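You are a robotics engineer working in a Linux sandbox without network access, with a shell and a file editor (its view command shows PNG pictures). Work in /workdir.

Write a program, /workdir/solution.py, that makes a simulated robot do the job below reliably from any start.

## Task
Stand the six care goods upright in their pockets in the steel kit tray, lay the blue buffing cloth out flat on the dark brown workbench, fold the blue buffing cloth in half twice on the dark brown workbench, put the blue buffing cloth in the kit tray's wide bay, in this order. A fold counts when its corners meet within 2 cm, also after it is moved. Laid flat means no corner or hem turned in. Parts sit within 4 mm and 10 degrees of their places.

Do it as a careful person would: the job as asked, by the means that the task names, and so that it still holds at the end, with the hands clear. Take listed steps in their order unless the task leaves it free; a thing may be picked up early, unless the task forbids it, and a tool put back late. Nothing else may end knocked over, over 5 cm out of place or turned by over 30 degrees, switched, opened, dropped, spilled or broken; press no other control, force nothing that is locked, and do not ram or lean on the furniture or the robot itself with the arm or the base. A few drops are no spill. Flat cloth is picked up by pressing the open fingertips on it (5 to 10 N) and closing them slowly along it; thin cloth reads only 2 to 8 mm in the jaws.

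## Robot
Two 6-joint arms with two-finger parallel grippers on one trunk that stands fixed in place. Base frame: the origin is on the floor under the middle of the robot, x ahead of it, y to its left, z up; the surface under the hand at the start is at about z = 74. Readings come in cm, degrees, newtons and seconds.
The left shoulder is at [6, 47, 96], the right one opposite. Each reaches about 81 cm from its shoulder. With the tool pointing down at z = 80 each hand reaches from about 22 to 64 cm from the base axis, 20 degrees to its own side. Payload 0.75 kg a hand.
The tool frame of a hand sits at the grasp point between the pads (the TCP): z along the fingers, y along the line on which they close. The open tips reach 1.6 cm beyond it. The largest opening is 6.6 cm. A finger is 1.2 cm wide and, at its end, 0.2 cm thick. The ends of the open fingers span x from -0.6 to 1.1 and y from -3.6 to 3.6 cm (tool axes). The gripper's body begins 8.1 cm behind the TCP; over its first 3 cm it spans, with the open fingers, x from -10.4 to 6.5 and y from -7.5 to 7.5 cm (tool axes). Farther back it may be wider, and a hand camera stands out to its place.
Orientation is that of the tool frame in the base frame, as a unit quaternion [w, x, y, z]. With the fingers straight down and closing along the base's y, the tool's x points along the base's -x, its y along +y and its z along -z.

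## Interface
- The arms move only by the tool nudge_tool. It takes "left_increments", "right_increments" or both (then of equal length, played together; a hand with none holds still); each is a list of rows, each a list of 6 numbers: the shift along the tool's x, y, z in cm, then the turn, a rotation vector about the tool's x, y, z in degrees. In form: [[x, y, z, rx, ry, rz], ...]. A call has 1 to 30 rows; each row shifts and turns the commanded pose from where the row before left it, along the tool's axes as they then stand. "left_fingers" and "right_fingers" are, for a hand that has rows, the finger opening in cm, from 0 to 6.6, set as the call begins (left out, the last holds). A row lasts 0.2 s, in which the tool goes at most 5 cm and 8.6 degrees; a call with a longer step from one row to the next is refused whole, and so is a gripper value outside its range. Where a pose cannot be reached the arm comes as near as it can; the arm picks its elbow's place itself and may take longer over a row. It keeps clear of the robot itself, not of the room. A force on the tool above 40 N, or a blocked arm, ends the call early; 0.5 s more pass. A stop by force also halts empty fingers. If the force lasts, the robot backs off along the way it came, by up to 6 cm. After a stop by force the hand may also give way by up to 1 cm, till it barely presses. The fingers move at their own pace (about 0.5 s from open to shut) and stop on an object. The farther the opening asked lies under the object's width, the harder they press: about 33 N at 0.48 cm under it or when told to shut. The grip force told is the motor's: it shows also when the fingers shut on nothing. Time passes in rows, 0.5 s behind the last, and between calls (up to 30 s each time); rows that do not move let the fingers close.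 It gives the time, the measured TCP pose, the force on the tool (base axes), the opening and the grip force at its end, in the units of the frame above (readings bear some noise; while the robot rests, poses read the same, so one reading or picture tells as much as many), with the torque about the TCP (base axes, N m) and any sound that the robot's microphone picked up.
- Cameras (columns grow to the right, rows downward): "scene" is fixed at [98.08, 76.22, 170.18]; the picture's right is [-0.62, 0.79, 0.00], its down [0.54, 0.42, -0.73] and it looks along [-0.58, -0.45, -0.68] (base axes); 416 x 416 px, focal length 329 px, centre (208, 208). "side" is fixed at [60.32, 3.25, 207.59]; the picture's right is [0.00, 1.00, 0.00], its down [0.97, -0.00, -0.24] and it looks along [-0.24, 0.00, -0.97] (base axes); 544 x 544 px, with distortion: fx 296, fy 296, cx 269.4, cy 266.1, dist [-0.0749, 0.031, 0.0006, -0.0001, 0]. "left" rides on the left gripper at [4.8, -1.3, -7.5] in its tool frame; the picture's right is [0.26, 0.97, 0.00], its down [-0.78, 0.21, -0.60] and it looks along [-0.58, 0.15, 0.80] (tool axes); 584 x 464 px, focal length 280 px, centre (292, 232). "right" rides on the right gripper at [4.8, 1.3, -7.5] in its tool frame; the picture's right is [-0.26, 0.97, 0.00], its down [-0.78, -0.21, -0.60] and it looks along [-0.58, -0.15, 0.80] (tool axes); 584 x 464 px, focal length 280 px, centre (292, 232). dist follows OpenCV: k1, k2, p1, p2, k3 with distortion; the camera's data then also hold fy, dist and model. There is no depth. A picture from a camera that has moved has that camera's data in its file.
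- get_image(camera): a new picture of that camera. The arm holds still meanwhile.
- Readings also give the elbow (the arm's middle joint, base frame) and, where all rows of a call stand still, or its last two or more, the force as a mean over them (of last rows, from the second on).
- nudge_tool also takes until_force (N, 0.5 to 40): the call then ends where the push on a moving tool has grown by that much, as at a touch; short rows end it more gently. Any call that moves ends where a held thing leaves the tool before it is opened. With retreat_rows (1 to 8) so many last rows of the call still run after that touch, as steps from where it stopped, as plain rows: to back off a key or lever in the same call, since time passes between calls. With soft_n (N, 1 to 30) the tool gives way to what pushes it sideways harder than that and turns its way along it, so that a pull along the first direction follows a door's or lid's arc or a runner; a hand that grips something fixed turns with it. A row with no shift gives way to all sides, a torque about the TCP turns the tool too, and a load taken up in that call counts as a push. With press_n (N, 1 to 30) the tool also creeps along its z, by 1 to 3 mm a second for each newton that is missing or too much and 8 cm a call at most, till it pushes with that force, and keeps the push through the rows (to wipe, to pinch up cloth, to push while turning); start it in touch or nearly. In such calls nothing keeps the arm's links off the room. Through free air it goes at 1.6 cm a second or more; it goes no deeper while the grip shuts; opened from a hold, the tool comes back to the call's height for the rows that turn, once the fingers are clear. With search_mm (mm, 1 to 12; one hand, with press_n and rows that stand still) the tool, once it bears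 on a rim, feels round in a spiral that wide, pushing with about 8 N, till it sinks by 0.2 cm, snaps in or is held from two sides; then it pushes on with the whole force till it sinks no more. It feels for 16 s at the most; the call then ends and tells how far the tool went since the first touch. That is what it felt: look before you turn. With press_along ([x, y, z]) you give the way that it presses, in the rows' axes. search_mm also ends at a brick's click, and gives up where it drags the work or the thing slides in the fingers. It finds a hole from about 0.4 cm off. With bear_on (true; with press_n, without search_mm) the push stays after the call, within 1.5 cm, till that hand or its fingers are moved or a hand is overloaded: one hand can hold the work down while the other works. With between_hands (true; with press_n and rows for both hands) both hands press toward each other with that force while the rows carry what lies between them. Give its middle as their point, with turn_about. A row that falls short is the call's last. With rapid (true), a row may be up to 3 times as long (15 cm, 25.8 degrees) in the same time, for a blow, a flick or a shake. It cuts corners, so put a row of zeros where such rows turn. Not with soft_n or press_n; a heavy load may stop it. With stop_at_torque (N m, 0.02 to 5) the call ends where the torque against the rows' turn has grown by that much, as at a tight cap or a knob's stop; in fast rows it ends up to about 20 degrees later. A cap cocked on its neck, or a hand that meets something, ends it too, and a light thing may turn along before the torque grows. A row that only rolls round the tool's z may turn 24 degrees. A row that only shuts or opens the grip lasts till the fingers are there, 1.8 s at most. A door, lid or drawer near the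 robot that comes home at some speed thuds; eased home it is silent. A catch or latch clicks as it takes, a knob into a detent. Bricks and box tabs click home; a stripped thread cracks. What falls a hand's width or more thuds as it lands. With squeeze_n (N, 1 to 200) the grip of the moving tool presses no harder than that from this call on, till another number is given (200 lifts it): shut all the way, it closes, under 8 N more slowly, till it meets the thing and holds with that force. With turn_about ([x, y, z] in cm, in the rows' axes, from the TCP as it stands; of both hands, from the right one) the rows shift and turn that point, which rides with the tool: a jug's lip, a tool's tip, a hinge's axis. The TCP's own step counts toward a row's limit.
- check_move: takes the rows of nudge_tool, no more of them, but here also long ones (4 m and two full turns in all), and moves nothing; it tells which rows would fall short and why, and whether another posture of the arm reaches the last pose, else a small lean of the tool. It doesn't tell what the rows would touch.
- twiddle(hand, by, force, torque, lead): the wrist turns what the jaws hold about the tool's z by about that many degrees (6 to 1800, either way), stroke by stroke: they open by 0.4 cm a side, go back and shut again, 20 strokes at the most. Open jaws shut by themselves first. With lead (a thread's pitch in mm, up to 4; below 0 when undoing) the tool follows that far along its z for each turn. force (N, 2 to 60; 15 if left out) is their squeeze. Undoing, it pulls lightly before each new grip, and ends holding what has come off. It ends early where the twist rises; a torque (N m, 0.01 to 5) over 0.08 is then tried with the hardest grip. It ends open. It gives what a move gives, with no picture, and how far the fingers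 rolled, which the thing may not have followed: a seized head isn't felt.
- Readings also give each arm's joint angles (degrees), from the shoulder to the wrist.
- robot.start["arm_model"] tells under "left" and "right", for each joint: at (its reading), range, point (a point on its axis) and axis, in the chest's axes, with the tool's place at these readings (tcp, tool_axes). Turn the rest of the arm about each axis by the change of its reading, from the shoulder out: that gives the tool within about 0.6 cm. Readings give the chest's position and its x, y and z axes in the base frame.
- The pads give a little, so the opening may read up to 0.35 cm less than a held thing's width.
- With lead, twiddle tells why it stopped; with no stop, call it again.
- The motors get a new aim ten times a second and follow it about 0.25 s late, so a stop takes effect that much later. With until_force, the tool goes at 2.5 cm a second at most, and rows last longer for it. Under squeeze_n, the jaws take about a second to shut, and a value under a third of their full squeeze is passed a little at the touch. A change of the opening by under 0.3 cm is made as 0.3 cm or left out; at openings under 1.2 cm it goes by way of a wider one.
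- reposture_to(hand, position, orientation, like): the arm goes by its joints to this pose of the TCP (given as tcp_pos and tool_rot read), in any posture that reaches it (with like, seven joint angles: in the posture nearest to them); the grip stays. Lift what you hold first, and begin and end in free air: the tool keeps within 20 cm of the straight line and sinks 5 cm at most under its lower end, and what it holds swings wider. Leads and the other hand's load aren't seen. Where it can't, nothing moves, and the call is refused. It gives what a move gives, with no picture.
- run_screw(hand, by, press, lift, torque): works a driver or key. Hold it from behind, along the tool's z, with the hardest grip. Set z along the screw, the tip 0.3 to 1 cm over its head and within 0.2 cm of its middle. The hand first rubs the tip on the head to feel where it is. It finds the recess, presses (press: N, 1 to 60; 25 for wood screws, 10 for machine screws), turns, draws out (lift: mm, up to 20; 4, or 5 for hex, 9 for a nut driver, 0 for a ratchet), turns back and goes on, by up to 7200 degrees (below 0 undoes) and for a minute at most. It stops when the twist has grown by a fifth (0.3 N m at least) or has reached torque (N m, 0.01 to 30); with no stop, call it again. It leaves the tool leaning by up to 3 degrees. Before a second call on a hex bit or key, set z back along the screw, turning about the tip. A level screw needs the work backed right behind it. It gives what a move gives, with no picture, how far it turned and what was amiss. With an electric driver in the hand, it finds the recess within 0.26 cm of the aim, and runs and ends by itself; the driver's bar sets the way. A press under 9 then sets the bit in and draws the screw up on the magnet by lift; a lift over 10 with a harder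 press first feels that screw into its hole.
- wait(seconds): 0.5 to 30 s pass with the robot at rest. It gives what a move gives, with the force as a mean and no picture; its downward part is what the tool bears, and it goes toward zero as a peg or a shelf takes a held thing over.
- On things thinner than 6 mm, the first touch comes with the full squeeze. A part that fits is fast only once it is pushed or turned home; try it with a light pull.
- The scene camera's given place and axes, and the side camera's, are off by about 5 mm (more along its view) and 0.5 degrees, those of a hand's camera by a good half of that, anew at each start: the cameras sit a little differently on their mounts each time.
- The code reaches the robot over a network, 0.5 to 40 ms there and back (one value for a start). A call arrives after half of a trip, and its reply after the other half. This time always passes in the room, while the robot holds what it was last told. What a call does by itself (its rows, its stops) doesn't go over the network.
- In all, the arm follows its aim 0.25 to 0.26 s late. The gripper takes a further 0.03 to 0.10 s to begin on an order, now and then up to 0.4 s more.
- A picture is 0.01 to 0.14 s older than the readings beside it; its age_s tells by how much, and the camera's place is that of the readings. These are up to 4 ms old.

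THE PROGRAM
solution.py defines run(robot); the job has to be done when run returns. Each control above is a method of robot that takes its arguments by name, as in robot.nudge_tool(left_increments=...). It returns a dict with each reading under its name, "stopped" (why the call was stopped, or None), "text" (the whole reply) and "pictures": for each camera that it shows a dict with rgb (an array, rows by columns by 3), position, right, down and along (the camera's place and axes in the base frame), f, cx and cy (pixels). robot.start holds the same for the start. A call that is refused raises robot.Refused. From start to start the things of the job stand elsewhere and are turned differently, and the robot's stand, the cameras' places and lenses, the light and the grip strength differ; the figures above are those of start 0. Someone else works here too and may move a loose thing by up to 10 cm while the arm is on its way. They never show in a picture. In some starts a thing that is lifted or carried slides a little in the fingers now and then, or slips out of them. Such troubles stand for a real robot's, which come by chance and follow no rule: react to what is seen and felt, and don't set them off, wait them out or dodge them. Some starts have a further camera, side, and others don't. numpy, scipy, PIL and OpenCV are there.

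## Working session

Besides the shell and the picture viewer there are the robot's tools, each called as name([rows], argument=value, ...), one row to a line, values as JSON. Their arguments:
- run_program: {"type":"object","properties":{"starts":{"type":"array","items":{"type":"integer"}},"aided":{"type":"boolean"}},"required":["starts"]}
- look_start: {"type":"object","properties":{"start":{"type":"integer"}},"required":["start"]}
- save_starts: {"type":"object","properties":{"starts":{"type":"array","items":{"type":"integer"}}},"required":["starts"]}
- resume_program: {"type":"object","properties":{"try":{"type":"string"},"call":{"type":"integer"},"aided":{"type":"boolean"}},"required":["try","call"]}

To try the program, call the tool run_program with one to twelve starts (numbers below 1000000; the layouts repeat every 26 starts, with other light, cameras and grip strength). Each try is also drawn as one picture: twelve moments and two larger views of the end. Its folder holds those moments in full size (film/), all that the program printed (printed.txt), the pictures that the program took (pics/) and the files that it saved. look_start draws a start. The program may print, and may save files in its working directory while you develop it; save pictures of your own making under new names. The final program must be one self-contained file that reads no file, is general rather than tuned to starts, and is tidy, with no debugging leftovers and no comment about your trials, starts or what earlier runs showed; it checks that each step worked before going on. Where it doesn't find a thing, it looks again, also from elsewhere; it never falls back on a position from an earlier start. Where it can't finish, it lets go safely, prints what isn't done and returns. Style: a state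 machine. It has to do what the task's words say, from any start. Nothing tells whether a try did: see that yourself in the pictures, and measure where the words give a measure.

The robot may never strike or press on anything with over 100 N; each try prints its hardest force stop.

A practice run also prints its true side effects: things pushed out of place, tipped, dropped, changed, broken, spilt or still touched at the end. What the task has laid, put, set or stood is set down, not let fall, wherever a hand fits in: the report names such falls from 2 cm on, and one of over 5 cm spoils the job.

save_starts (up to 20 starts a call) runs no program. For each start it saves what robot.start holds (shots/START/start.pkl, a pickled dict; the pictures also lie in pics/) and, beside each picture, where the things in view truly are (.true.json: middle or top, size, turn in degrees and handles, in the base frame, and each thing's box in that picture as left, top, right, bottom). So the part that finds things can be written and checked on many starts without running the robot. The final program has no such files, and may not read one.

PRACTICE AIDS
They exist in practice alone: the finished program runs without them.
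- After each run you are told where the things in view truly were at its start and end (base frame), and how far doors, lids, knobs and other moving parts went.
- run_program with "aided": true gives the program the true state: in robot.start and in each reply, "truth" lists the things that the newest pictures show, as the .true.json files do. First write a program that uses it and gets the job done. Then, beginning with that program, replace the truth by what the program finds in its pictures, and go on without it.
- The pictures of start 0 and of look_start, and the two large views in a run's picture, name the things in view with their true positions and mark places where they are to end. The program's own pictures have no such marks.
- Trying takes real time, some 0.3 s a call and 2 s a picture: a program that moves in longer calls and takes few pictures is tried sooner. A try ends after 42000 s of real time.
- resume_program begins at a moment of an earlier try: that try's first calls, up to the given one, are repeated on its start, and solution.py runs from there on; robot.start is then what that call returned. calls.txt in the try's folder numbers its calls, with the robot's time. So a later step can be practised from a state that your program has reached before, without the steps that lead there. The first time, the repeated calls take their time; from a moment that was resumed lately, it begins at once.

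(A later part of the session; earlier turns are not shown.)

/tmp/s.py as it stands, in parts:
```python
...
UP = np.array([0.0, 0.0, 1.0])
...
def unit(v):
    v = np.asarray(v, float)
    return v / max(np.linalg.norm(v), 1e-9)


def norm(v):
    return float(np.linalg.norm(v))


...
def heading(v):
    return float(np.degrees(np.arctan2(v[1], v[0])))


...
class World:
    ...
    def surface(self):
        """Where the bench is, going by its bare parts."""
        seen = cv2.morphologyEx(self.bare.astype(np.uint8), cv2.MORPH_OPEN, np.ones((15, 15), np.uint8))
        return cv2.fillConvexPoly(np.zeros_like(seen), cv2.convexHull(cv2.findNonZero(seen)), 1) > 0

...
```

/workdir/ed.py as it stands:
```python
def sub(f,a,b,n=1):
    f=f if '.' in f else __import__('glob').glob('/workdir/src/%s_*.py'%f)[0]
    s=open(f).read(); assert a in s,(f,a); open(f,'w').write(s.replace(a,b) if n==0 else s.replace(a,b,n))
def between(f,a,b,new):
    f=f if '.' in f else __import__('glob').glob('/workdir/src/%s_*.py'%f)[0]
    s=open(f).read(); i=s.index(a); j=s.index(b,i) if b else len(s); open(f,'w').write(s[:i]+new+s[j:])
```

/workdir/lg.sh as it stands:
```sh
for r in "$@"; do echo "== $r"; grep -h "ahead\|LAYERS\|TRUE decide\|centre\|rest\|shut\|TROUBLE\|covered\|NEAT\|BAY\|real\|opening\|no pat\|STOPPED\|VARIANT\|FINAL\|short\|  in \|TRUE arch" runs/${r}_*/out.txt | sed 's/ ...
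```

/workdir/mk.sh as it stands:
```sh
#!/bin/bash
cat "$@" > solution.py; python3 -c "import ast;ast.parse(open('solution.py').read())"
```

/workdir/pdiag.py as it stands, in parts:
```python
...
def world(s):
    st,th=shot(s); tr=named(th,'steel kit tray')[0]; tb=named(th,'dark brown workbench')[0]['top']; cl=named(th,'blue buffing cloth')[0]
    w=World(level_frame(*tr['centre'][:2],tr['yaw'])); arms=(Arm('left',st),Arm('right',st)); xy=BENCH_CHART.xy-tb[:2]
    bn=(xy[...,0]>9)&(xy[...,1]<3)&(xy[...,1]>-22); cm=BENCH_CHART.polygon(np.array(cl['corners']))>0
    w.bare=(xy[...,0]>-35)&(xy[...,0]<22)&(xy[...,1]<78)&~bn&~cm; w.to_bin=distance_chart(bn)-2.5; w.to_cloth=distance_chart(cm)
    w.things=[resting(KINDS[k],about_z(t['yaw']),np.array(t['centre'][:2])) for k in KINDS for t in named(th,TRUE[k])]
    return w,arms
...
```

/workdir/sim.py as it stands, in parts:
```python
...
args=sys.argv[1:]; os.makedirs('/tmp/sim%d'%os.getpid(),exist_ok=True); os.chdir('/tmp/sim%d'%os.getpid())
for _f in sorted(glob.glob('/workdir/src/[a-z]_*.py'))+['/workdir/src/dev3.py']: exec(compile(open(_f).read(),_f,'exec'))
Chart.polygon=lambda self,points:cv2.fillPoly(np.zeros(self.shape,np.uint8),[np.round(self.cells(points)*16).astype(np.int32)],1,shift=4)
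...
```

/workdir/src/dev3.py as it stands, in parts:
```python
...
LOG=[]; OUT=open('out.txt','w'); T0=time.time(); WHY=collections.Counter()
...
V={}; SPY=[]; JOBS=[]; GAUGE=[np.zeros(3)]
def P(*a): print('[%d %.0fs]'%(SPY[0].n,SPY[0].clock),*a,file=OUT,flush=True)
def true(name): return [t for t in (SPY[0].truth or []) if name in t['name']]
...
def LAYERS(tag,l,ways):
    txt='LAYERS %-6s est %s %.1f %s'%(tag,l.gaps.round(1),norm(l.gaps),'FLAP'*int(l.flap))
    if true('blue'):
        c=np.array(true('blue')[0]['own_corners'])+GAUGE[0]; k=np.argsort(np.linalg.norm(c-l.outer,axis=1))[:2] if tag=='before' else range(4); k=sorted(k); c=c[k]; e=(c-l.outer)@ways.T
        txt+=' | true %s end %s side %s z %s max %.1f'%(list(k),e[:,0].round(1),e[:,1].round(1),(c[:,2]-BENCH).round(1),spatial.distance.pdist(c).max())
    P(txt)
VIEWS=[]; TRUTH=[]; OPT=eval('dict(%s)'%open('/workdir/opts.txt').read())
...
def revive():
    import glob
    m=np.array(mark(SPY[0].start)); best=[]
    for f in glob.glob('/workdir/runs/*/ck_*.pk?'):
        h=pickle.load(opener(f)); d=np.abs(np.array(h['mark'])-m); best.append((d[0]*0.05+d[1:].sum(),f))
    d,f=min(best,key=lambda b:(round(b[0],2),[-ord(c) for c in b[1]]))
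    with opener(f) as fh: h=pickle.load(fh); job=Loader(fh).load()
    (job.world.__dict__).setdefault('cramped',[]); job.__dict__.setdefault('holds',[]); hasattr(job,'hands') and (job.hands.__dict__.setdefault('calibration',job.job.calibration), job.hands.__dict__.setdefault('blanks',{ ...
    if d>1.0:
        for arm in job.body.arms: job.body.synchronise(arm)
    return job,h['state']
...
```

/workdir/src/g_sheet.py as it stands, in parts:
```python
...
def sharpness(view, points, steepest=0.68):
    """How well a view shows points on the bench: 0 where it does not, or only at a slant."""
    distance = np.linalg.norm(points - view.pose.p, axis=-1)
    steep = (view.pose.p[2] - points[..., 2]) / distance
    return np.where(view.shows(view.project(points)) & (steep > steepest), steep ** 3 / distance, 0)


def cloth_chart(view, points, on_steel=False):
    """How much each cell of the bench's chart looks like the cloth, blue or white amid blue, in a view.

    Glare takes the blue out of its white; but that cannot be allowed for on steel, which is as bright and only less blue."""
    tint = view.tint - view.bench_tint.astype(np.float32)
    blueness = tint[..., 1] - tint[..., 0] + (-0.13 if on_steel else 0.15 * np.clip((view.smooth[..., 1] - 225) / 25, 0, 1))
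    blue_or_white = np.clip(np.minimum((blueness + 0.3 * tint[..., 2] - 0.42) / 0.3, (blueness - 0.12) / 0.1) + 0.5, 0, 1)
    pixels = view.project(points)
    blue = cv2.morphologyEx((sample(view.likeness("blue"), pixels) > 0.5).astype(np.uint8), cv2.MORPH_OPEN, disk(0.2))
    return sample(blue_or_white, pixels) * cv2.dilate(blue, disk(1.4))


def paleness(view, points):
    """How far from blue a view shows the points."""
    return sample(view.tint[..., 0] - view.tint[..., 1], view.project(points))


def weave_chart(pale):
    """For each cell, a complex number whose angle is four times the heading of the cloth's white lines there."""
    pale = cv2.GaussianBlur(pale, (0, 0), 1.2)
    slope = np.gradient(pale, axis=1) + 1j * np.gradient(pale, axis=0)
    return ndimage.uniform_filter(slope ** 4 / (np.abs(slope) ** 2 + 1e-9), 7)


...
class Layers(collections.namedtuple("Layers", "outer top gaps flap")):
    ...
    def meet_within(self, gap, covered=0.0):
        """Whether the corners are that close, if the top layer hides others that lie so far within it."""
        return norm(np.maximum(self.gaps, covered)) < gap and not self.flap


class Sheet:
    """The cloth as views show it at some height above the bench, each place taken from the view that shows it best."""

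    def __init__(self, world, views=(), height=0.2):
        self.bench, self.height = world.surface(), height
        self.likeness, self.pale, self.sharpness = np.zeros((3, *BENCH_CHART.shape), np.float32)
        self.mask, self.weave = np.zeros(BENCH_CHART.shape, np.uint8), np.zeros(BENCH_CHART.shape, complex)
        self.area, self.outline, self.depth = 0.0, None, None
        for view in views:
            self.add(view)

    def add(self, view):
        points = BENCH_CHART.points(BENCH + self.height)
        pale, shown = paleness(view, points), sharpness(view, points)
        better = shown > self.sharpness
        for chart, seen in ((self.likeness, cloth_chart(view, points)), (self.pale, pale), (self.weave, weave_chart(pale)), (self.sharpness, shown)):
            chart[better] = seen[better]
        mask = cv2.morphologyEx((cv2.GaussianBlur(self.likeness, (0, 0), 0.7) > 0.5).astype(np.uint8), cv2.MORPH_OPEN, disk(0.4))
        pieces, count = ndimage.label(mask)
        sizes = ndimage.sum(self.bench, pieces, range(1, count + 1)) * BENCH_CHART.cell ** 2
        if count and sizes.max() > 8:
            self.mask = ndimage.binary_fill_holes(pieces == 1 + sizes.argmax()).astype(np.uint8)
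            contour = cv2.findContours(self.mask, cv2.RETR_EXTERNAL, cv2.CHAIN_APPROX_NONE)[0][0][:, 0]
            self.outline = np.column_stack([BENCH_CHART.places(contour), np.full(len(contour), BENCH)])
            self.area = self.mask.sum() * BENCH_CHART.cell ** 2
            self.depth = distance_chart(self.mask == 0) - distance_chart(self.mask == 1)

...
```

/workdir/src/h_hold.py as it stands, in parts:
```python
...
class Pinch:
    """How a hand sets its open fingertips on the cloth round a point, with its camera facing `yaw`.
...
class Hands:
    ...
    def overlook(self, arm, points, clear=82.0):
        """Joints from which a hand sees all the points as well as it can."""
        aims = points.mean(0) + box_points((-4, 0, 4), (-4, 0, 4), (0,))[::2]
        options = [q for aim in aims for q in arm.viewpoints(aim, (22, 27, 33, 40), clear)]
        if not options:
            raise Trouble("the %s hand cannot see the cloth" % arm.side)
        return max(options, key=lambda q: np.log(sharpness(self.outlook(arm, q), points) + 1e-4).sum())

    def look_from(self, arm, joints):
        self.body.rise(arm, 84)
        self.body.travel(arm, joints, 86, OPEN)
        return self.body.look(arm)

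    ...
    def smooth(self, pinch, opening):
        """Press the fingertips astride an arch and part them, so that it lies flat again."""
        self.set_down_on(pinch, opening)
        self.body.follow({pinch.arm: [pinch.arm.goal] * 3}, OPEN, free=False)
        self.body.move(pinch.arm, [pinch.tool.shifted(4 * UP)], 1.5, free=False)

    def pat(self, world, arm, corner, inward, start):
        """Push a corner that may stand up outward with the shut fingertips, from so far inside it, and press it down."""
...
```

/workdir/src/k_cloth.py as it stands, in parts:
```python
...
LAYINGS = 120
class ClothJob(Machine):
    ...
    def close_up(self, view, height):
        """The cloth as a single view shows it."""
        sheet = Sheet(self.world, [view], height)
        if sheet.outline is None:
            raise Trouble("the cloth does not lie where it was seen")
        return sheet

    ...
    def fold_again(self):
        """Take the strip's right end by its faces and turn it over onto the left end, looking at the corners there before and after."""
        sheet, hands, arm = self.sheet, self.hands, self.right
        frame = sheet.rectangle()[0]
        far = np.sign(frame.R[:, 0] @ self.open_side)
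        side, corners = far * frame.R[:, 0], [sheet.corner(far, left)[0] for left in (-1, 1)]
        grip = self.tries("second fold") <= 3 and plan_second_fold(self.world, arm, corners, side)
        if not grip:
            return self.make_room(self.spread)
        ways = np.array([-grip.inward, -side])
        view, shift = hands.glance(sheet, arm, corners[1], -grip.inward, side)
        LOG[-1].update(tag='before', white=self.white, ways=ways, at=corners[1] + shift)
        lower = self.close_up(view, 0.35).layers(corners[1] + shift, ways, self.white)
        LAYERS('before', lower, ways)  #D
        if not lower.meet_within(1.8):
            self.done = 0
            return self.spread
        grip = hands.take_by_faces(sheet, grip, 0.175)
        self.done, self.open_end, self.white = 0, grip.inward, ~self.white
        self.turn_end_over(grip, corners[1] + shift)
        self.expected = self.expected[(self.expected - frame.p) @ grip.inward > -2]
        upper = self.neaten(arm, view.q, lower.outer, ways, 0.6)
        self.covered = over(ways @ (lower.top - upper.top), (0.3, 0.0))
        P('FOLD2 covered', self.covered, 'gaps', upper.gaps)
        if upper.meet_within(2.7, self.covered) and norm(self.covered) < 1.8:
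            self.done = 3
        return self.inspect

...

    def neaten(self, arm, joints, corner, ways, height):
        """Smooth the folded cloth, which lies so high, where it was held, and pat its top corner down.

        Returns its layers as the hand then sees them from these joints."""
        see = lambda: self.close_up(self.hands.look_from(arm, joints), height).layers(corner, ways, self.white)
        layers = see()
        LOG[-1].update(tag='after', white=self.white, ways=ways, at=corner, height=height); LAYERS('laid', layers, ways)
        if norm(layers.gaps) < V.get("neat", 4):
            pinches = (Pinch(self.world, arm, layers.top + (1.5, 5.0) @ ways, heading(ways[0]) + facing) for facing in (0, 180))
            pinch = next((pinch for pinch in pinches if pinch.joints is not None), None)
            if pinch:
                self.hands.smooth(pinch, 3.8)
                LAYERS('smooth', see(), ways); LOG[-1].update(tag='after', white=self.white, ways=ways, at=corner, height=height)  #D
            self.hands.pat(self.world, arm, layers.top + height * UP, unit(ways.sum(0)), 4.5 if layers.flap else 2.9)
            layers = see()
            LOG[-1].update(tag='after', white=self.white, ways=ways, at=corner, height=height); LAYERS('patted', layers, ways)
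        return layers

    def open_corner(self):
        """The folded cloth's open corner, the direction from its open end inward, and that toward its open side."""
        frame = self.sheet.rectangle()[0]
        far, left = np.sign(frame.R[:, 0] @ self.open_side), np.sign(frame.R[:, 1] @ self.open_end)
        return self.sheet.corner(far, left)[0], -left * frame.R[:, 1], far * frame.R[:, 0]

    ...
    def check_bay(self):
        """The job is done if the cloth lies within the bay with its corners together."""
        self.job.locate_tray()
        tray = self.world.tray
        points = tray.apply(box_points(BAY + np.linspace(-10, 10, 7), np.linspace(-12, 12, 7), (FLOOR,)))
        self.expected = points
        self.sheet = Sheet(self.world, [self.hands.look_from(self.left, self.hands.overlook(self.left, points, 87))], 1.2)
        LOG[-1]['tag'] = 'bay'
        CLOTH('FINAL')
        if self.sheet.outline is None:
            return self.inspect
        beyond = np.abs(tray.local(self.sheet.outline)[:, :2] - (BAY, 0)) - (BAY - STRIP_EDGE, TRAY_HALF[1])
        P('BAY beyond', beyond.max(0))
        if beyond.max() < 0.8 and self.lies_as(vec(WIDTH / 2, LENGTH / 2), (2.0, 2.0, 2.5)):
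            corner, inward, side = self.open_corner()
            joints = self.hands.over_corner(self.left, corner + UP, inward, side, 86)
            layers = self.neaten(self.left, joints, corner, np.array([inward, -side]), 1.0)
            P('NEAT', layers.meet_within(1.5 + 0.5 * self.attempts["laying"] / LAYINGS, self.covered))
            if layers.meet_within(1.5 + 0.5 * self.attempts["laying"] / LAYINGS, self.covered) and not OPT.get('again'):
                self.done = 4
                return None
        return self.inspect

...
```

View /workdir/v/a.jpg

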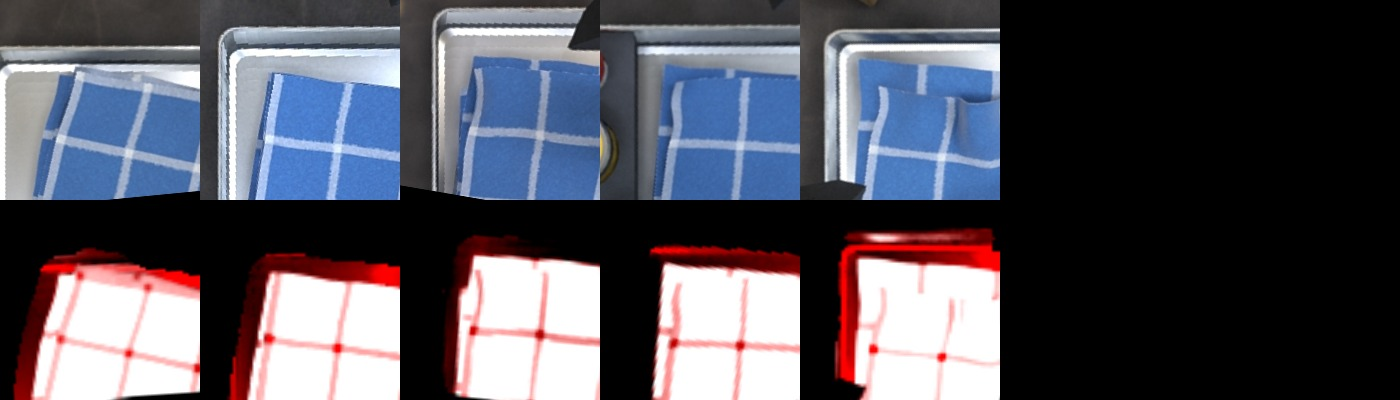

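```bash
cd /workdir && cat > t.py <<'E'
from ed import *
sub('g','''+ (-0.13 if on_steel else 0.15 * np.clip((view.smooth[..., 1] - 225) / 25, 0, 1))
    blue_or_white = np.clip(np.minimum((blueness + 0.3 * tint[..., 2] - 0.42) / 0.3, (blueness - 0.12) / 0.1) + 0.5, 0, 1)''',
'''+ glare * np.clip((view.smooth[..., 1] - 225) / 25, 0, 1)
    blue_or_white = np.clip(np.minimum((blueness + 0.3 * tint[..., 2] - 0.42) / 0.3, (blueness - least) / 0.1) + 0.5, 0, 1)''')
sub('g','''    tint = view.tint - view.bench_tint.astype(np.float32)
    blueness''','''    glare, least = (0.0, 0.24) if on_steel else (0.15, 0.12)
    tint = view.tint - view.bench_tint.astype(np.float32)
    blueness''')
sub('g','''views=(), height=0.2):
        self.bench, self.height = world.surface(), height''','''views=(), height=0.2, on_steel=False):
        self.bench, self.height, self.on_steel = world.surface(), height, on_steel''')
sub('g',"((self.likeness, cloth_chart(view, points)), (self.pale, pale), (self.weave, weave_chart(pale)), (self.sharpness, shown))","((self.likeness, likeness), (self.pale, pale), (self.weave, weave_chart(pale)), (self.sharpness, shown))")
sub('g',"pale, shown = paleness(view, points), sharpness(view, points)","likeness, pale, shown = cloth_chart(view, points, self.on_steel), paleness(view, points), sharpness(view, points)")
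sub('k',"Sheet(self.world, [view], height)","Sheet(self.world, [view], height, self.sheet.on_steel)")
sub('k',"self.hands.overlook(self.left, points, 87))], 1.2)","self.hands.overlook(self.left, points, 87))], 1.2, True)")
between('k','    def neaten(','    def open_corner','''    def neaten(self, arm, joints, corner, ways, height, gap):
        """Unless its corners meet within the gap, smooth the folded cloth where it was held and pat its top corner down.

        Returns its layers, which lie so high, as the hand then sees them from these joints."""
        see = lambda: self.close_up(self.hands.look_from(arm, joints), height).layers(corner, ways, self.white)
        layers = see()
        LOG[-1].update(tag='after', white=self.white, ways=ways, at=corner, height=height); LAYERS('laid', layers, ways)
        if not layers.meet_within(gap) and norm(layers.gaps) < 4:
            pinches = (Pinch(self.world, arm, layers.top + (1.5, 5.5) @ ways, heading(ways[0]) + facing) for facing in (0, 180))
            pinch = next((pinch for pinch in pinches if pinch.joints is not None), None)
            if pinch:
                self.hands.smooth(pinch, V.get("smooth", 3.8))
                LAYERS('smooth', see(), ways); LOG[-1].update(tag='after', white=self.white, ways=ways, at=corner, height=height)  #D
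            self.hands.pat(self.world, arm, layers.top + height * UP, unit(ways.sum(0)), 4.5 if layers.flap else 2.9)
            layers = see()
            LOG[-1].update(tag='after', white=self.white, ways=ways, at=corner, height=height); LAYERS('patted', layers, ways)
        return layers

''')
sub('k',"lower.outer, ways, 0.6)","lower.outer, ways, 0.6, 1.6)")
between('k',"            layers = self.neaten(self.left","                self.done = 4",'''            layers = self.neaten(self.left, joints, corner, np.array([inward, -side]), 1.0, V.get("bay", 1.3))
            P('NEAT', layers.meet_within(1.75 + 0.35 * self.attempts["laying"] / LAYINGS, self.covered))
            if layers.meet_within(1.75 + 0.35 * self.attempts["laying"] / LAYINGS, self.covered) and not OPT.get('again'):
''')
sub('src/dev3.py',"job.sheet.__dict__.setdefault('height',0.2)","(job.sheet.__dict__.setdefault('height',0.2), job.sheet.__dict__.setdefault('on_steel',False))")
sub('src/dev3.py',"max %.1f'%(list(k)","max %.1f top %s'%(list(k)")
sub('src/dev3.py',"spatial.distance.pdist(c).max())\n    P(txt)","spatial.distance.pdist(c).max(),true('blue')[0]['top_z'])\n    P(txt)")
E
python3 t.py && printf 'bay=0\n' > variants.txt && echo 'goods=0,gate=0,again=0,real=1,once=1' > opts.txt && ./mk.sh src/[a-k]_*.py src/dev3.py && ls runs/192_start113/*.pkz
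```

```text
runs/192_start113/ck_185.pkz
runs/192_start113/ck_218.pkz
runs/192_start113/ck_251.pkz
```

resume_program(try="192_start113", call=218, aided=true)

```text
start 113: the program ran to its end; ended at 553 s after 89 calls; force stops 0; side effects: none; picture: runs/201_start113/film.png
truly, at the start (base frame, cm): steel kit tray middle [37.7, 30.6, 75.4], turned -90.0 degrees; polish bottle middle [58.1, 51.8, 78.4], turned -51.0 degrees; wax jar middle [66.2, 19.2, 76.0], turned 170.0 degrees; buffing bar middle [59.6, 37.8, 77.1], turned -96.0 degrees; buffing bar middle [75.8, 47.4, 77.1], turned 123.0 degrees; scouring block middle [58.9, 43.6, 76.3], turned 135.0 degrees; hand brush middle [54.4, 17.9, 76.5], turned -58.0 degrees; blue buffing cloth middle [44.3, -0.5, 76.3], its own corners [[46.8, -5.8, 74.1], [55.5, -4.8, 74.1], [48.4, -5.8, 78.7], [31.8, 4.2, 74.1]], 21% lying open; dark brown workbench top [60.0, -20.5, 74.0], turned -90.0 degrees; kit tray's wide bay top [37.6, 27.1, 74.4], turned -90.0 degrees
truly, at the end (base frame, cm): steel kit tray middle [37.7, 30.6, 75.4], turned -90.0 degrees; polish bottle middle [58.1, 51.8, 78.4], turned -51.0 degrees; wax jar middle [66.2, 19.2, 76.0], turned 170.0 degrees; buffing bar middle [59.6, 37.8, 77.1], turned -96.0 degrees; buffing bar middle [75.8, 47.4, 77.1], turned 123.0 degrees; scouring block middle [58.9, 43.6, 76.3], turned 135.0 degrees; hand brush middle [54.4, 17.9, 76.5], turned -58.0 degrees; blue buffing cloth middle [37.1, 25.7, 74.8], its own corners [[46.9, 19.7, 74.6], [46.9, 19.6, 74.9], [47.8, 19.6, 75.2], [46.6, 20.1, 75.2]], 26% lying open; dark brown workbench top [60.0, -20.5, 74.0], turned -90.0 degrees; kit tray's wide bay top [37.6, 27.1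, 74.4], turned -90.0 degrees
```

```bash
cd /workdir; ./lg.sh 201; cat src/f_plan.py
```

```text
== 201
[218] VARIANT bay=0
[220] LAYERS before est [0.  0.2] 0.2  | true [0, 1] end [-0.6 -0.3] side [0.9 0.6] z [0.2 0.5] max 0.5 top 75.4
[234]   in [1.65 0.55]
[235]   shut 0.24
[237]   ahead 4.6 999999999999999887800000000000000000000000000 1.0
[237]   rest -0.14745825336287766
[237] TRUE short in [39.6 39.3 37.  36.2] side [7.4 7.6 7.8 6.4] z [0.2 0.4 4.1 3.5] top 79.7 max 4.8
[243] LAYERS laid   est [1.5 0.9] 1.8  | true [0, 1, 2, 3] end [0.8 0.9 0.  1.2] side [0.9 0.6 0.3 1.4] z [0.1 0.5 0.7 0.9] max 1.7 top 76.8
[251] LAYERS smooth est [1.4 0.9] 1.7  | true [0, 1, 2, 3] end [ 0.7  0.8 -0.1  1.3] side [0.9 0.6 0.3 1.2] z [0.1 0.5 0.8 0.9] max 1.6 top 76.6
[257] LAYERS patted est [1.5 0.9] 1.8  | true [0, 1, 2, 3] end [0.8 0.9 0.  1.4] side [0.9 0.6 0.3 1.2] z [0.1 0.5 0.8 0.9] max 1.6 top 76.6
[257] FOLD2 covered [0. 0.] gaps [1.5  0.92]
[261] TRUE decide open 0.27 top 76.6  gaps [0.5 0.9 1.  1.  1.2 1.6] level 1.6
[279]   in [2.19 0.82]
[280]   shut 0.38
[283]   opening 0.36
[290] TRUE FINAL x [7.5 7.5 7.6 6.9] y [ 9.3  9.3 10.2  9. ] z [0.2 0.5 0.7 0.9] top 76.7 max 1.4
[290] BAY beyond [-0.18 -1.05]
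[292] LAYERS laid   est [1.3 0.7] 1.5  | true [0, 1, 2, 3] end [ 0.9  0.9 -0.   1.1] side [ 0.1  0.1 -0.   0.8] z [0.6 0.9 1.1 1.3] max 1.4 top 76.7
[300] LAYERS smooth est [1.3 0.8] 1.5  | true [0, 1, 2, 3] end [1.  1.  0.1 1.2] side [ 0.1 -0.  -0.1  0.5] z [0.6 0.9 1.2 1.2] max 1.3 top 76.7
[307] LAYERS patted est [1.3 0.7] 1.5  | true [0, 1, 2, 3] end [1.  1.  0.1 1.2] side [ 0.1 -0.  -0.1  0.5] z [0.6 0.9 1.2 1.2] max 1.3 top 76.7
[307] NEAT True
[307] real 897.1550550460815


# ---------------------------------------------------------------- what stands where, and how to move it

BIN_TOP, BIN_HALF, HEAP_TOP = 85.7, 14.0, 80.0
PLATE_FRONT, PLATE_TOP = 18.3, 84.0


@functools.lru_cache(maxsize=None)
def gripper_cloud(opening):
    """Points all over the gripper and the wrist, in the tool frame."""
    parts = [box_points(np.linspace(-10.4, 6.5, 12), np.linspace(-7.5, 7.5, 11), (-8.1,)),
             box_points((-10.4, 6.5), np.linspace(-7.5, 7.5, 11), (-9.6, -11.1)),
             round_points(*[(4.5, z) for z in (-14, -17, -20, -23)])[::3]]
    for side in (-1, 1):
        sections = finger_points(side, opening).reshape(3, 4, 3)
        for a, b in zip(sections, sections[1:]):
            corners = np.linspace(a, b, 8)
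            parts += [corners.reshape(-1, 3), ((corners[:, :2] + corners[:, 2:]) / 2).reshape(-1, 3)]
    return np.vstack(parts)


def distance_chart(mask):
    """For each cell of the bench's chart, the distance in cm to the nearest cell of the mask."""
    return np.minimum(cv2.distanceTransform((~mask).astype(np.uint8), cv2.DIST_L2, 3) * BENCH_CHART.cell, 99)


def on_chart(chart, points):
    """Values of a chart of the bench under the points."""
    index = np.clip(np.round(BENCH_CHART.cells(points)), 0, np.array(BENCH_CHART.shape[::-1]) - 1).astype(int)
    return chart[index[..., 1], index[..., 0]]


class World:
    """What is known to stand on the bench."""

    def __init__(self, tray):
        self.tray, self.tray_doubt = tray, np.zeros((3, 3))
        self.things, self.cramped = [], []
        self.bare = np.zeros(BENCH_CHART.shape, bool)
        self.to_bin = self.to_cloth = self.to_any = self.room = distance_chart(self.bare)

    def chart(self, views):
        """Note where the bench is bare, and where the bin and the cloth are."""
        self.bare = np.any([bench_grain(view)[1] > 0 for view in views], axis=0)
        points = BENCH_CHART.points(BENCH)

        def covered_by(colour):
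            seen = np.any([(sample(view.likeness(colour), view.project(points)) > 0.5) & view.shows(view.project(points))
                           for view in views], axis=0)
            return cv2.morphologyEx((seen & ~self.bare).astype(np.uint8), cv2.MORPH_OPEN, np.ones((7, 7), np.uint8)) > 0

        self.to_bin = distance_chart(covered_by("orange")) - 2.5
        self.to_cloth = distance_chart(covered_by("blue") & (ndimage.binary_fill_holes(
            cv2.morphologyEx(self.bare.astype(np.uint8), cv2.MORPH_CLOSE, np.ones((25, 25), np.uint8)))))

    def chart_rim(self, views):
        """Find the bin's pale rim, which juts out well beyond its foot."""
        pixels = [view.project(BENCH_CHART.points(BIN_TOP - 1.2)) for view in views]
        shown = [view.shows(own) for view, own in zip(views, pixels)]
        glow = [sample(np.clip(tint[..., 0] - tint[..., 1] - 0.25, 0, 0.3) * np.clip(tint[..., 2], 0, 2), own)
                for view, own in zip(views, pixels) for tint in [view.tint - view.bench_tint.astype(np.float32)]]
        glow = np.float32(sum(np.multiply(glow, shown)) / (sum(shown) + 0.5))
        x, y = np.meshgrid(np.arange(-2, 22, BENCH_CHART.cell), np.arange(-16, 16, BENCH_CHART.cell))
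        inside = np.minimum(x, BIN_HALF - np.abs(y))
        match = cv2.matchTemplate(glow, np.float32(np.sign(inside) * (np.abs(inside) < 1.2)), cv2.TM_CCORR)
        row, column = np.unravel_index(match.argmax(), match.shape)
        x, y, _ = np.moveaxis(BENCH_CHART.points(0) - BENCH_CHART.points(0)[row, column] - (2, 16, 0), 2, 0)
        rim = (x > 0) & (np.abs(y) < BIN_HALF)
        P('  rim', match.max(), BENCH_CHART.points(0)[row, column] + (2, 16, 0))
        self.to_bin = distance_chart(rim) - 0.8 if (self.to_bin[rim] < 0).any() else self.to_bin - 5

    def chart_room(self, views, cloth):
        """Note the open bench on which the cloth may be laid, and how far each place is from what stands there."""
        bare = np.any([bench_grain(view)[1] > 0 for view in views], axis=0)
        self.bare = self.bare | bare
        points = BENCH_CHART.points(BENCH)
        tray = (np.abs(self.tray.local(points)[..., :2]) < TRAY_HALF).all(2)
        free = ndimage.binary_fill_holes(cv2.morphologyEx((bare | cloth).astype(np.uint8), cv2.MORPH_CLOSE, np.ones((15, 15)))) & ~tray
        rags = np.any([(sample(view.likeness("yellow"), view.project(points)) > 0.5) & view.shows(view.project(points)) for view in views], 0)
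        rags = ndimage.binary_opening(rags & ~bare & ~ndimage.binary_dilation(tray, iterations=40), iterations=3)
        self.to_cloth = distance_chart(rags)
        standing = [np.linalg.norm(points - thing.middle, axis=2) < 5 for thing in self.things if thing.pocket is None]
        standing = np.any([tray, rags, self.to_bin < 2, points[..., 0] < PLATE_FRONT, *standing], 0)
        self.to_any, self.room = distance_chart(standing), distance_chart(standing | ~free)

    def surface(self):
        """Where the bench is, going by its bare parts."""
        seen = cv2.morphologyEx(self.bare.astype(np.uint8), cv2.MORPH_OPEN, np.ones((15, 15), np.uint8))
        return cv2.fillConvexPoly(np.zeros_like(seen), cv2.convexHull(cv2.findNonZero(seen)), 1) > 0

    def tray_touched(self, by=1.0):
        self.tray_doubt = self.tray_doubt + np.diag((by * vec(0.3, 0.3, 1.0)) ** 2)

    def move_tray(self, tray):
        for thing in self.things:
            if thing.pocket is not None:
                thing.pose = tray @ self.tray.inverse() @ thing.pose
        self.tray = tray

    def track_tray(self, view):
        """Fit a hand's view to the tray, and move the tray by its likely share of the misfit.

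        Returns the tray as it stands relative to that camera and how unsure its pockets' place is, or None."""
        view, read = copy.copy(view), view.pose
        for thing in self.things:
            if thing.pocket is not None:
                view.hide(thing.points, 4)
        goods = np.max([view.likeness(colour) for colour in ("red", "yellow", "green", "pink", "blue")], axis=0) > 0.7
        view.hidden = view.hidden | cv2.dilate(cv2.erode(goods.astype(np.uint8), np.ones((5, 5))), np.ones((15, 15)))
        lever = -np.column_stack([np.eye(6)[:, :2], np.append(np.radians(np.cross(UP, read.p - self.tray.p)), UP)])
        scatter = np.linalg.inv(spread(0.2, 0.2, 0.15, 0.4, 0.4, 0.4)) + lever @ self.tray_doubt @ lever.T
        fits = []
        for shift in [np.zeros(3)] + [0.6 * direction(angle) for angle in range(0, 360, 60)]:
            view.pose = read
            share, information = fit_view(view, self.tray.shifted(shift), np.linalg.inv(scatter), (12, 8, 5, 3, 3))
            fits.append((share - 0.05 * norm(shift), shift, view.pose, information))
            if share > 0.85:
                break
        share, shift, pose, information = max(fits, key=lambda fit: fit[0])
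        P('  tray share %.2f' % share, len(fits), len(visible_edges(view, self.tray)[0]), shift, read.twist_to(pose))
        if share < 0.68:
            return None
        seen = read @ pose.inverse() @ self.tray.shifted(shift)
        x, y, yaw = self.tray_doubt @ lever.T @ np.linalg.solve(scatter, read.twist_to(pose))
        noise = np.linalg.inv(information + 1e-3 * np.eye(6))
        self.tray_doubt = self.tray_doubt - self.tray_doubt @ lever.T @ np.linalg.solve(scatter + noise, lever @ self.tray_doubt)
        self.move_tray(self.tray.moved(vec(x + shift[0], y + shift[1], 0, 0, 0, yaw)))
        swing = np.hstack([np.eye(3), np.radians(np.cross(np.eye(3), seen.apply((STRIP, 0, FOAM)) - read.p)).T])[:2]
        return seen, np.sqrt(np.trace(swing @ np.linalg.inv(np.linalg.inv(scatter) + information) @ swing.T))

    @staticmethod
    def on_bench(point):
        return 14 < point[0] < 88 and -60 < point[1] < 84

    def level_at(self, point):
        """The height of the surface under a point."""
        x, y, _ = self.tray.local(point)
        return BENCH if abs(x) > TRAY_HALF[0] or abs(y) > TRAY_HALF[1] else FOAM if x < STRIP_EDGE else FLOOR

    def pocket_pose(self, number, yaw=0.0):
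        return Pose(np.append(POCKETS[number][1], FLOOR), about_z(yaw))

    def in_pocket(self, number, checked=False):
        return Thing(KINDS[POCKETS[number][0]], self.tray @ self.pocket_pose(number), number, checked)

    def unblocked(self, view, thing):
        """The view without the seated goods that stand in front of a thing."""
        view = copy.copy(view)
        for other in self.things:
            if other.pocket not in (None, thing.pocket) and norm(other.middle - view.pose.p) < norm(thing.middle - view.pose.p):
                view.hide(other.points, 2)
        return view

    def gaps(self, points, without=None):
        """The least distance of the points from each thing that is in the way."""
        local = self.tray.local(points)
        walls = np.maximum(np.abs((np.abs(local[:, :2]) - TRAY_HALF + 0.2).max(1)) - 0.2, local[:, 2] - RIM)
        foam = solid_distances(local - vec(STRIP, 0, BENCH), vec(3.55, 12, FOAM - BENCH))
        columns = np.maximum(np.hypot(points[:, 0] - 6, np.abs(points[:, 1]) - 47) - 10, points[:, 2] - 98)
        gaps = [points[:, 2] - BENCH, walls, foam, np.minimum(np.maximum(points[:, 0] - PLATE_FRONT, points[:, 2] - PLATE_TOP), columns),
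                np.maximum(on_chart(self.to_bin, points), points[:, 2] - BIN_TOP),
                np.maximum(on_chart(self.to_cloth, points), points[:, 2] - HEAP_TOP) + 0.3]
        return np.array([gap.min() for gap in gaps + [t.distances(points) for t in self.things if t is not without]])

    def carrying_path(self, start, end, cloud, without):
        """Poses from start to end, each as low as lets the cloud pass over everything."""
        twist = start.twist_to(end)
        shares = np.linspace(0, 1, int(max(norm(twist[:3]) / 1.5, norm(twist[3:]) / 8)) + 3)
        poses, rises = [start.toward(end, share) for share in shares], []
        for pose in poses:
            points = pose.apply(cloud)
            rises.append(next((rise for rise in range(14) if self.gaps(points + rise * UP, without).min() > 1.0), 14))
        rises = ndimage.maximum_filter1d(rises, 3)
        steps = np.abs(np.subtract.outer(range(len(poses)), range(len(poses))))
        return [pose.shifted(rise * UP) for pose, rise in zip(poses, (rises - 1.2 * steps).max(1))]


def entry_poses(kind, way, steepness):
    """Poses that take a thing into its pocket, relative to its seat: tilted, it dips the corner that lies
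    toward heading `way` in, leans it against the walls there, and rights itself along them."""
    toward = np.sign(direction(way).round(3)) if kind.symmetry else direction(way)
    corner = toward * kind.size / 2
    slope = steepness * toward * np.minimum((0.6 if kind.symmetry else 0.8) / kind.size, 0.27)
    dip = 0.6 * steepness
    poses = []
    for tilt, inward, depth in ((1, -0.25, -0.7), (1, -0.25, dip), (1, 0.22, dip), (0, 0.18, 1.0)):
        R = turn(tilt * np.degrees(np.arctan(norm(slope))) * np.cross(UP, unit(slope)))
        poses.append(Pose(corner - R @ corner + inward * toward + (FOAM - FLOOR - depth) * UP, R))
    return poses


class Transfer:
    """One way to move a thing: with which arm and grasp (the tool in the thing's frame), and where to.

    Fingers that close `askew` to the thing's faces turn it by that much."""

    def __init__(self, arm, thing, tool, width, askew):
        self.arm, self.thing, self.width, self.askew = arm, thing, width, askew
        self.approach = thing.pose.inverse() @ tool
        self.grasp = Pose(thing.pose.p, about_z(askew) @ thing.pose.R).inverse() @ tool
        self.wide, self.loose = min(OPEN, width + 2.6 + abs(askew) / 15), min(OPEN, width + 0.8)
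        self.target = self.pocket = self.joints = None
        self.cost = 0.0

    def standoff(self, tool):
        """The tool lifted until its fingertips are above the thing."""
        points = (tool @ self.grasp.inverse()).apply(self.thing.kind.points)
        return tool.shifted((points[:, 2].max() + 1.5 - tool.apply(finger_points(1, 0))[:, 2].min()) * UP)

    def way_in(self):
        """The tool high above the thing, just above it, and at the grasp."""
        tool = self.thing.pose @ self.approach
        standoff = self.standoff(tool)
        return standoff.shifted(max(85 - standoff.apply(GRIPPER)[:, 2].min(), 0) * UP), standoff, tool

    def viewpoint(self, blank):
        """Joints near the way in from which the hand's camera sees the whole thing."""
        arm, view = self.arm, copy.copy(blank)
        for q in itertools.chain([arm.joints_for(self.way_in()[0], self.joints)], arm.viewpoints(self.thing.middle, (23, 27, 32, 38))):
            if q is not None:
                view.pose = arm.camera_at(q)[0]
                if view.frames(view.project(self.thing.points), 25).all():
                    return q
        raise Trouble("the %s cannot be seen from nearby" % self.thing.kind.name)

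    def station(self, world, tool, opening, headroom=8):
        """Joints and cost of having the hand at a pose, or None where it cannot come or does not fit."""
        q = self.arm.joints_for(tool, np.zeros(6))
        if q is None or abs(q[5]) > 160 or self.arm.joints_for(tool.shifted(headroom * UP), q) is None:
            return None
        gaps = world.gaps(tool.apply(gripper_cloud(opening)), self.thing)
        if gaps.min() < 0.12:
            return None
        strain = 0.1 * max(30 - q[2], 0) + 0.1 * max(22 - q[4], 0) + 0.5 * max(q[1] - 65, 0)
        return q, 3 * (np.maximum(1.3 - gaps, 0) ** 2).sum() + strain

    def path(self, world, start, end, held):
        cloud = np.vstack([gripper_cloud(self.width), held.apply(self.thing.kind.points[::2])])
        return world.carrying_path(start, end, cloud, self.thing)

    def to(self, world, target, pocket=None):
        """This transfer ending at a target pose, or None."""
        station = self.station(world, target @ self.grasp, self.loose if pocket is not None else self.wide)
        if station is None:
            return None
        transfer = copy.copy(self)
        transfer.target, transfer.pocket = target, pocket
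        transfer.cost += station[1] + norm(turn_of(target.R @ self.thing.pose.R.T)) / 150
        return transfer

    def entries(self, world, held):
        """The ways into the pocket that the hand has room for, the best first."""
        kind, found = self.thing.kind, []
        for way, steepness in itertools.product(range(45, 405, 90 if kind.symmetry else 45), (1.0, 0.7, 0.4)):
            poses = entry_poses(kind, way, steepness)
            stations = [self.station(world, self.target @ pose @ held.inverse(), self.width, 0) for pose in poses]
            if all(stations):
                found.append((max(cost for _, cost in stations) + 12 * (1 - steepness), poses))
        return [poses for _, poses in sorted(found, key=lambda entry: entry[0])]

    def passable(self, world):
        start, end = (tool.shifted(3.2 * UP) for tool in (self.thing.pose @ self.approach, self.target @ self.grasp))
        joints = self.arm.line(self.path(world, start, end, self.grasp.inverse()), 3.0, seed=self.joints)
        return joints is not None and all(q[4] > 11 and abs(q[3]) < 100 for q in joints)


def grasps(world, arm, thing, leans, askews=(0,), stretch=0.0):
    """The transfers that can take a thing up as it stands or lies, the easiest first.

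    At a `stretch` of 1 the fingertips take it high up and at its near end."""
    kind, axes = thing.kind, thing.pose.R
    if not kind.symmetry and abs(axes[2, 2]) > 0.7:
        outward = heading(thing.middle - arm.shoulder)
        closings, askews = [(outward + yaw, kind.size[0]) for yaw in range(0, 360, 15)], (0,)
    else:
        level = [(np.cross(axes[:, 2], UP), kind.size[0])] if not kind.symmetry else \
            [(axes[:, i], kind.size[i]) for i in (0, 1) if abs(axes[2, i]) < 0.4]
        closings = [(heading(axis) + side, width) for axis, width in level for side in (-90, 90)]
    found = []
    for (yaw, width), lean, askew in itertools.product(closings, leans, askews):
        if askew and width > 3:
            continue
        pad = thing.pose.apply(kind.grip * UP) if thing.upright else thing.middle
        pad[2] = max(pad[2], thing.points[:, 2].min() + 1.6)
        R = pointing_down(yaw + askew, lean)
        length = np.abs(direction(yaw) @ axes) @ kind.size if kind.symmetry else 0.0
        nearer = max(length / 2 - 1.0 - 0.3 * width * abs(np.tan(np.radians(askew))), 0)
        pad += stretch * ((kind.high_grip - kind.grip) * UP * thing.upright - nearer * direction(yaw) - 0.35 * R[:, 2])
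        tool = Pose(pad - R @ PAD, R)
        transfer = Transfer(arm, thing, tool, width, askew)
        station = transfer.station(world, tool, transfer.wide)
        if station is not None:
            transfer.joints, transfer.lean = station[0], lean
            transfer.cost = station[1] + abs(lean) / 12 + abs(askew) / 5 + 3.0 * (width > 5.2) + abs(station[0][5]) / 200
            found.append(transfer)
    return sorted(found, key=lambda transfer: transfer.cost)


def cheapest(world, transfers):
    ranked = sorted((transfer for transfer in transfers if transfer), key=lambda transfer: transfer.cost)
    return next((transfer for transfer in ranked[:12] if transfer.passable(world)), None)


def plan_stowing(world, arm, thing):
    """A transfer that takes a standing thing straight to a free pocket of its kind, or None."""
    taken = [other.pocket for other in world.things if other is not thing]
    pockets = [n for n, pocket in enumerate(POCKETS) if pocket[0] == thing.kind.name and n not in taken]
    if not thing.upright:
        return None
    return cheapest(world, [grasp.to(world, world.tray @ world.pocket_pose(n, yaw), n)
                            for grasp in grasps(world, arm, thing, (0, 10, 20))[:8] for n in pockets
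                            for yaw in range(0, 360, thing.kind.symmetry or 45)])


def free_spots(world, thing, home, limit):
    """Places on the bench with room for a thing and within `limit` of `home`, the handiest first."""
    roomy = distance_chart(~ndimage.binary_closing(world.bare, iterations=4))
    spots = []
    for xy in box_points(np.arange(28, 78, 2.0), np.arange(-25, 72, 2.0), (0,))[:, :2]:
        reach, way = norm(xy - home), norm(xy - thing.middle[:2])
        if reach < limit:
            gap = world.gaps(np.append(xy, BENCH + 2)[None], thing)[1:].min()
            room = min(gap, on_chart(roomy, xy) + 2)
            if room > 6 or (way < 7 and gap > 4.5):
                spots.append((max(reach - 53, 0) + max(28 - reach, 0) + 0.5 * max(10 - room, 0) + way / 15, xy))
    return [xy for _, xy in sorted(spots, key=lambda spot: spot[0])]


def plan_standing(world, options, posture, home, limit=np.inf):
    """A transfer with one of these grasps that rests their thing in a posture on the bench near `home`, or None."""
    thing = options[0].thing
    for xy in free_spots(world, thing, home, limit)[:120]:
        transfer = cheapest(world, [
            grasp.to(world, resting(thing.kind, about_z(yaw + heading(thing.pose.R[:, 0])) @ posture, xy).pose)
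            for grasp in options if norm(xy - grasp.arm.shoulder[:2]) < 76 for yaw in range(0, 360, 15)])
        if transfer:
            return transfer
    return None


def plan_staging(world, arms, thing, stretch):
    """A transfer that stands a thing where the left hand takes it more easily, or None."""
    home = arms[0].shoulder[:2]
    options = [grasp for arm in arms
               for grasp in grasps(world, arm, thing, (-45, -30, 0, 15, 25, 30, 35, 40, 44, 48, 51, 54, 57, 60),
                                   (0, -15, 15, -28, 28, -38, 38) if thing.upright else (0,), stretch)[:6 if thing.upright else 16]]
    limit = max(norm(thing.middle[:2] - home) - 1.5, 56) if thing.upright else np.inf
    posture = np.eye(3) if thing.pose.R[2, 2] > -0.5 else turn((0, 90, 0))
    return plan_standing(world, options, posture, home, limit) if options else None


def plan_next(world, arms, things):
    """The next transfer: straight into a pocket if that can be done, else to a better place on the bench."""
    nearest = sorted(things, key=lambda thing: norm(thing.middle - arms[0].shoulder))
    lowest = sorted(nearest, key=lambda thing: thing.kind.size[2])
    plans = itertools.chain((plan_stowing(world, arms[0], thing) for thing in lowest),
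                            (plan_staging(world, arms, thing, stretch) for stretch in (0, 0.5, 1) for thing in nearest))
    return next((plan for plan in plans if plan), None)
```

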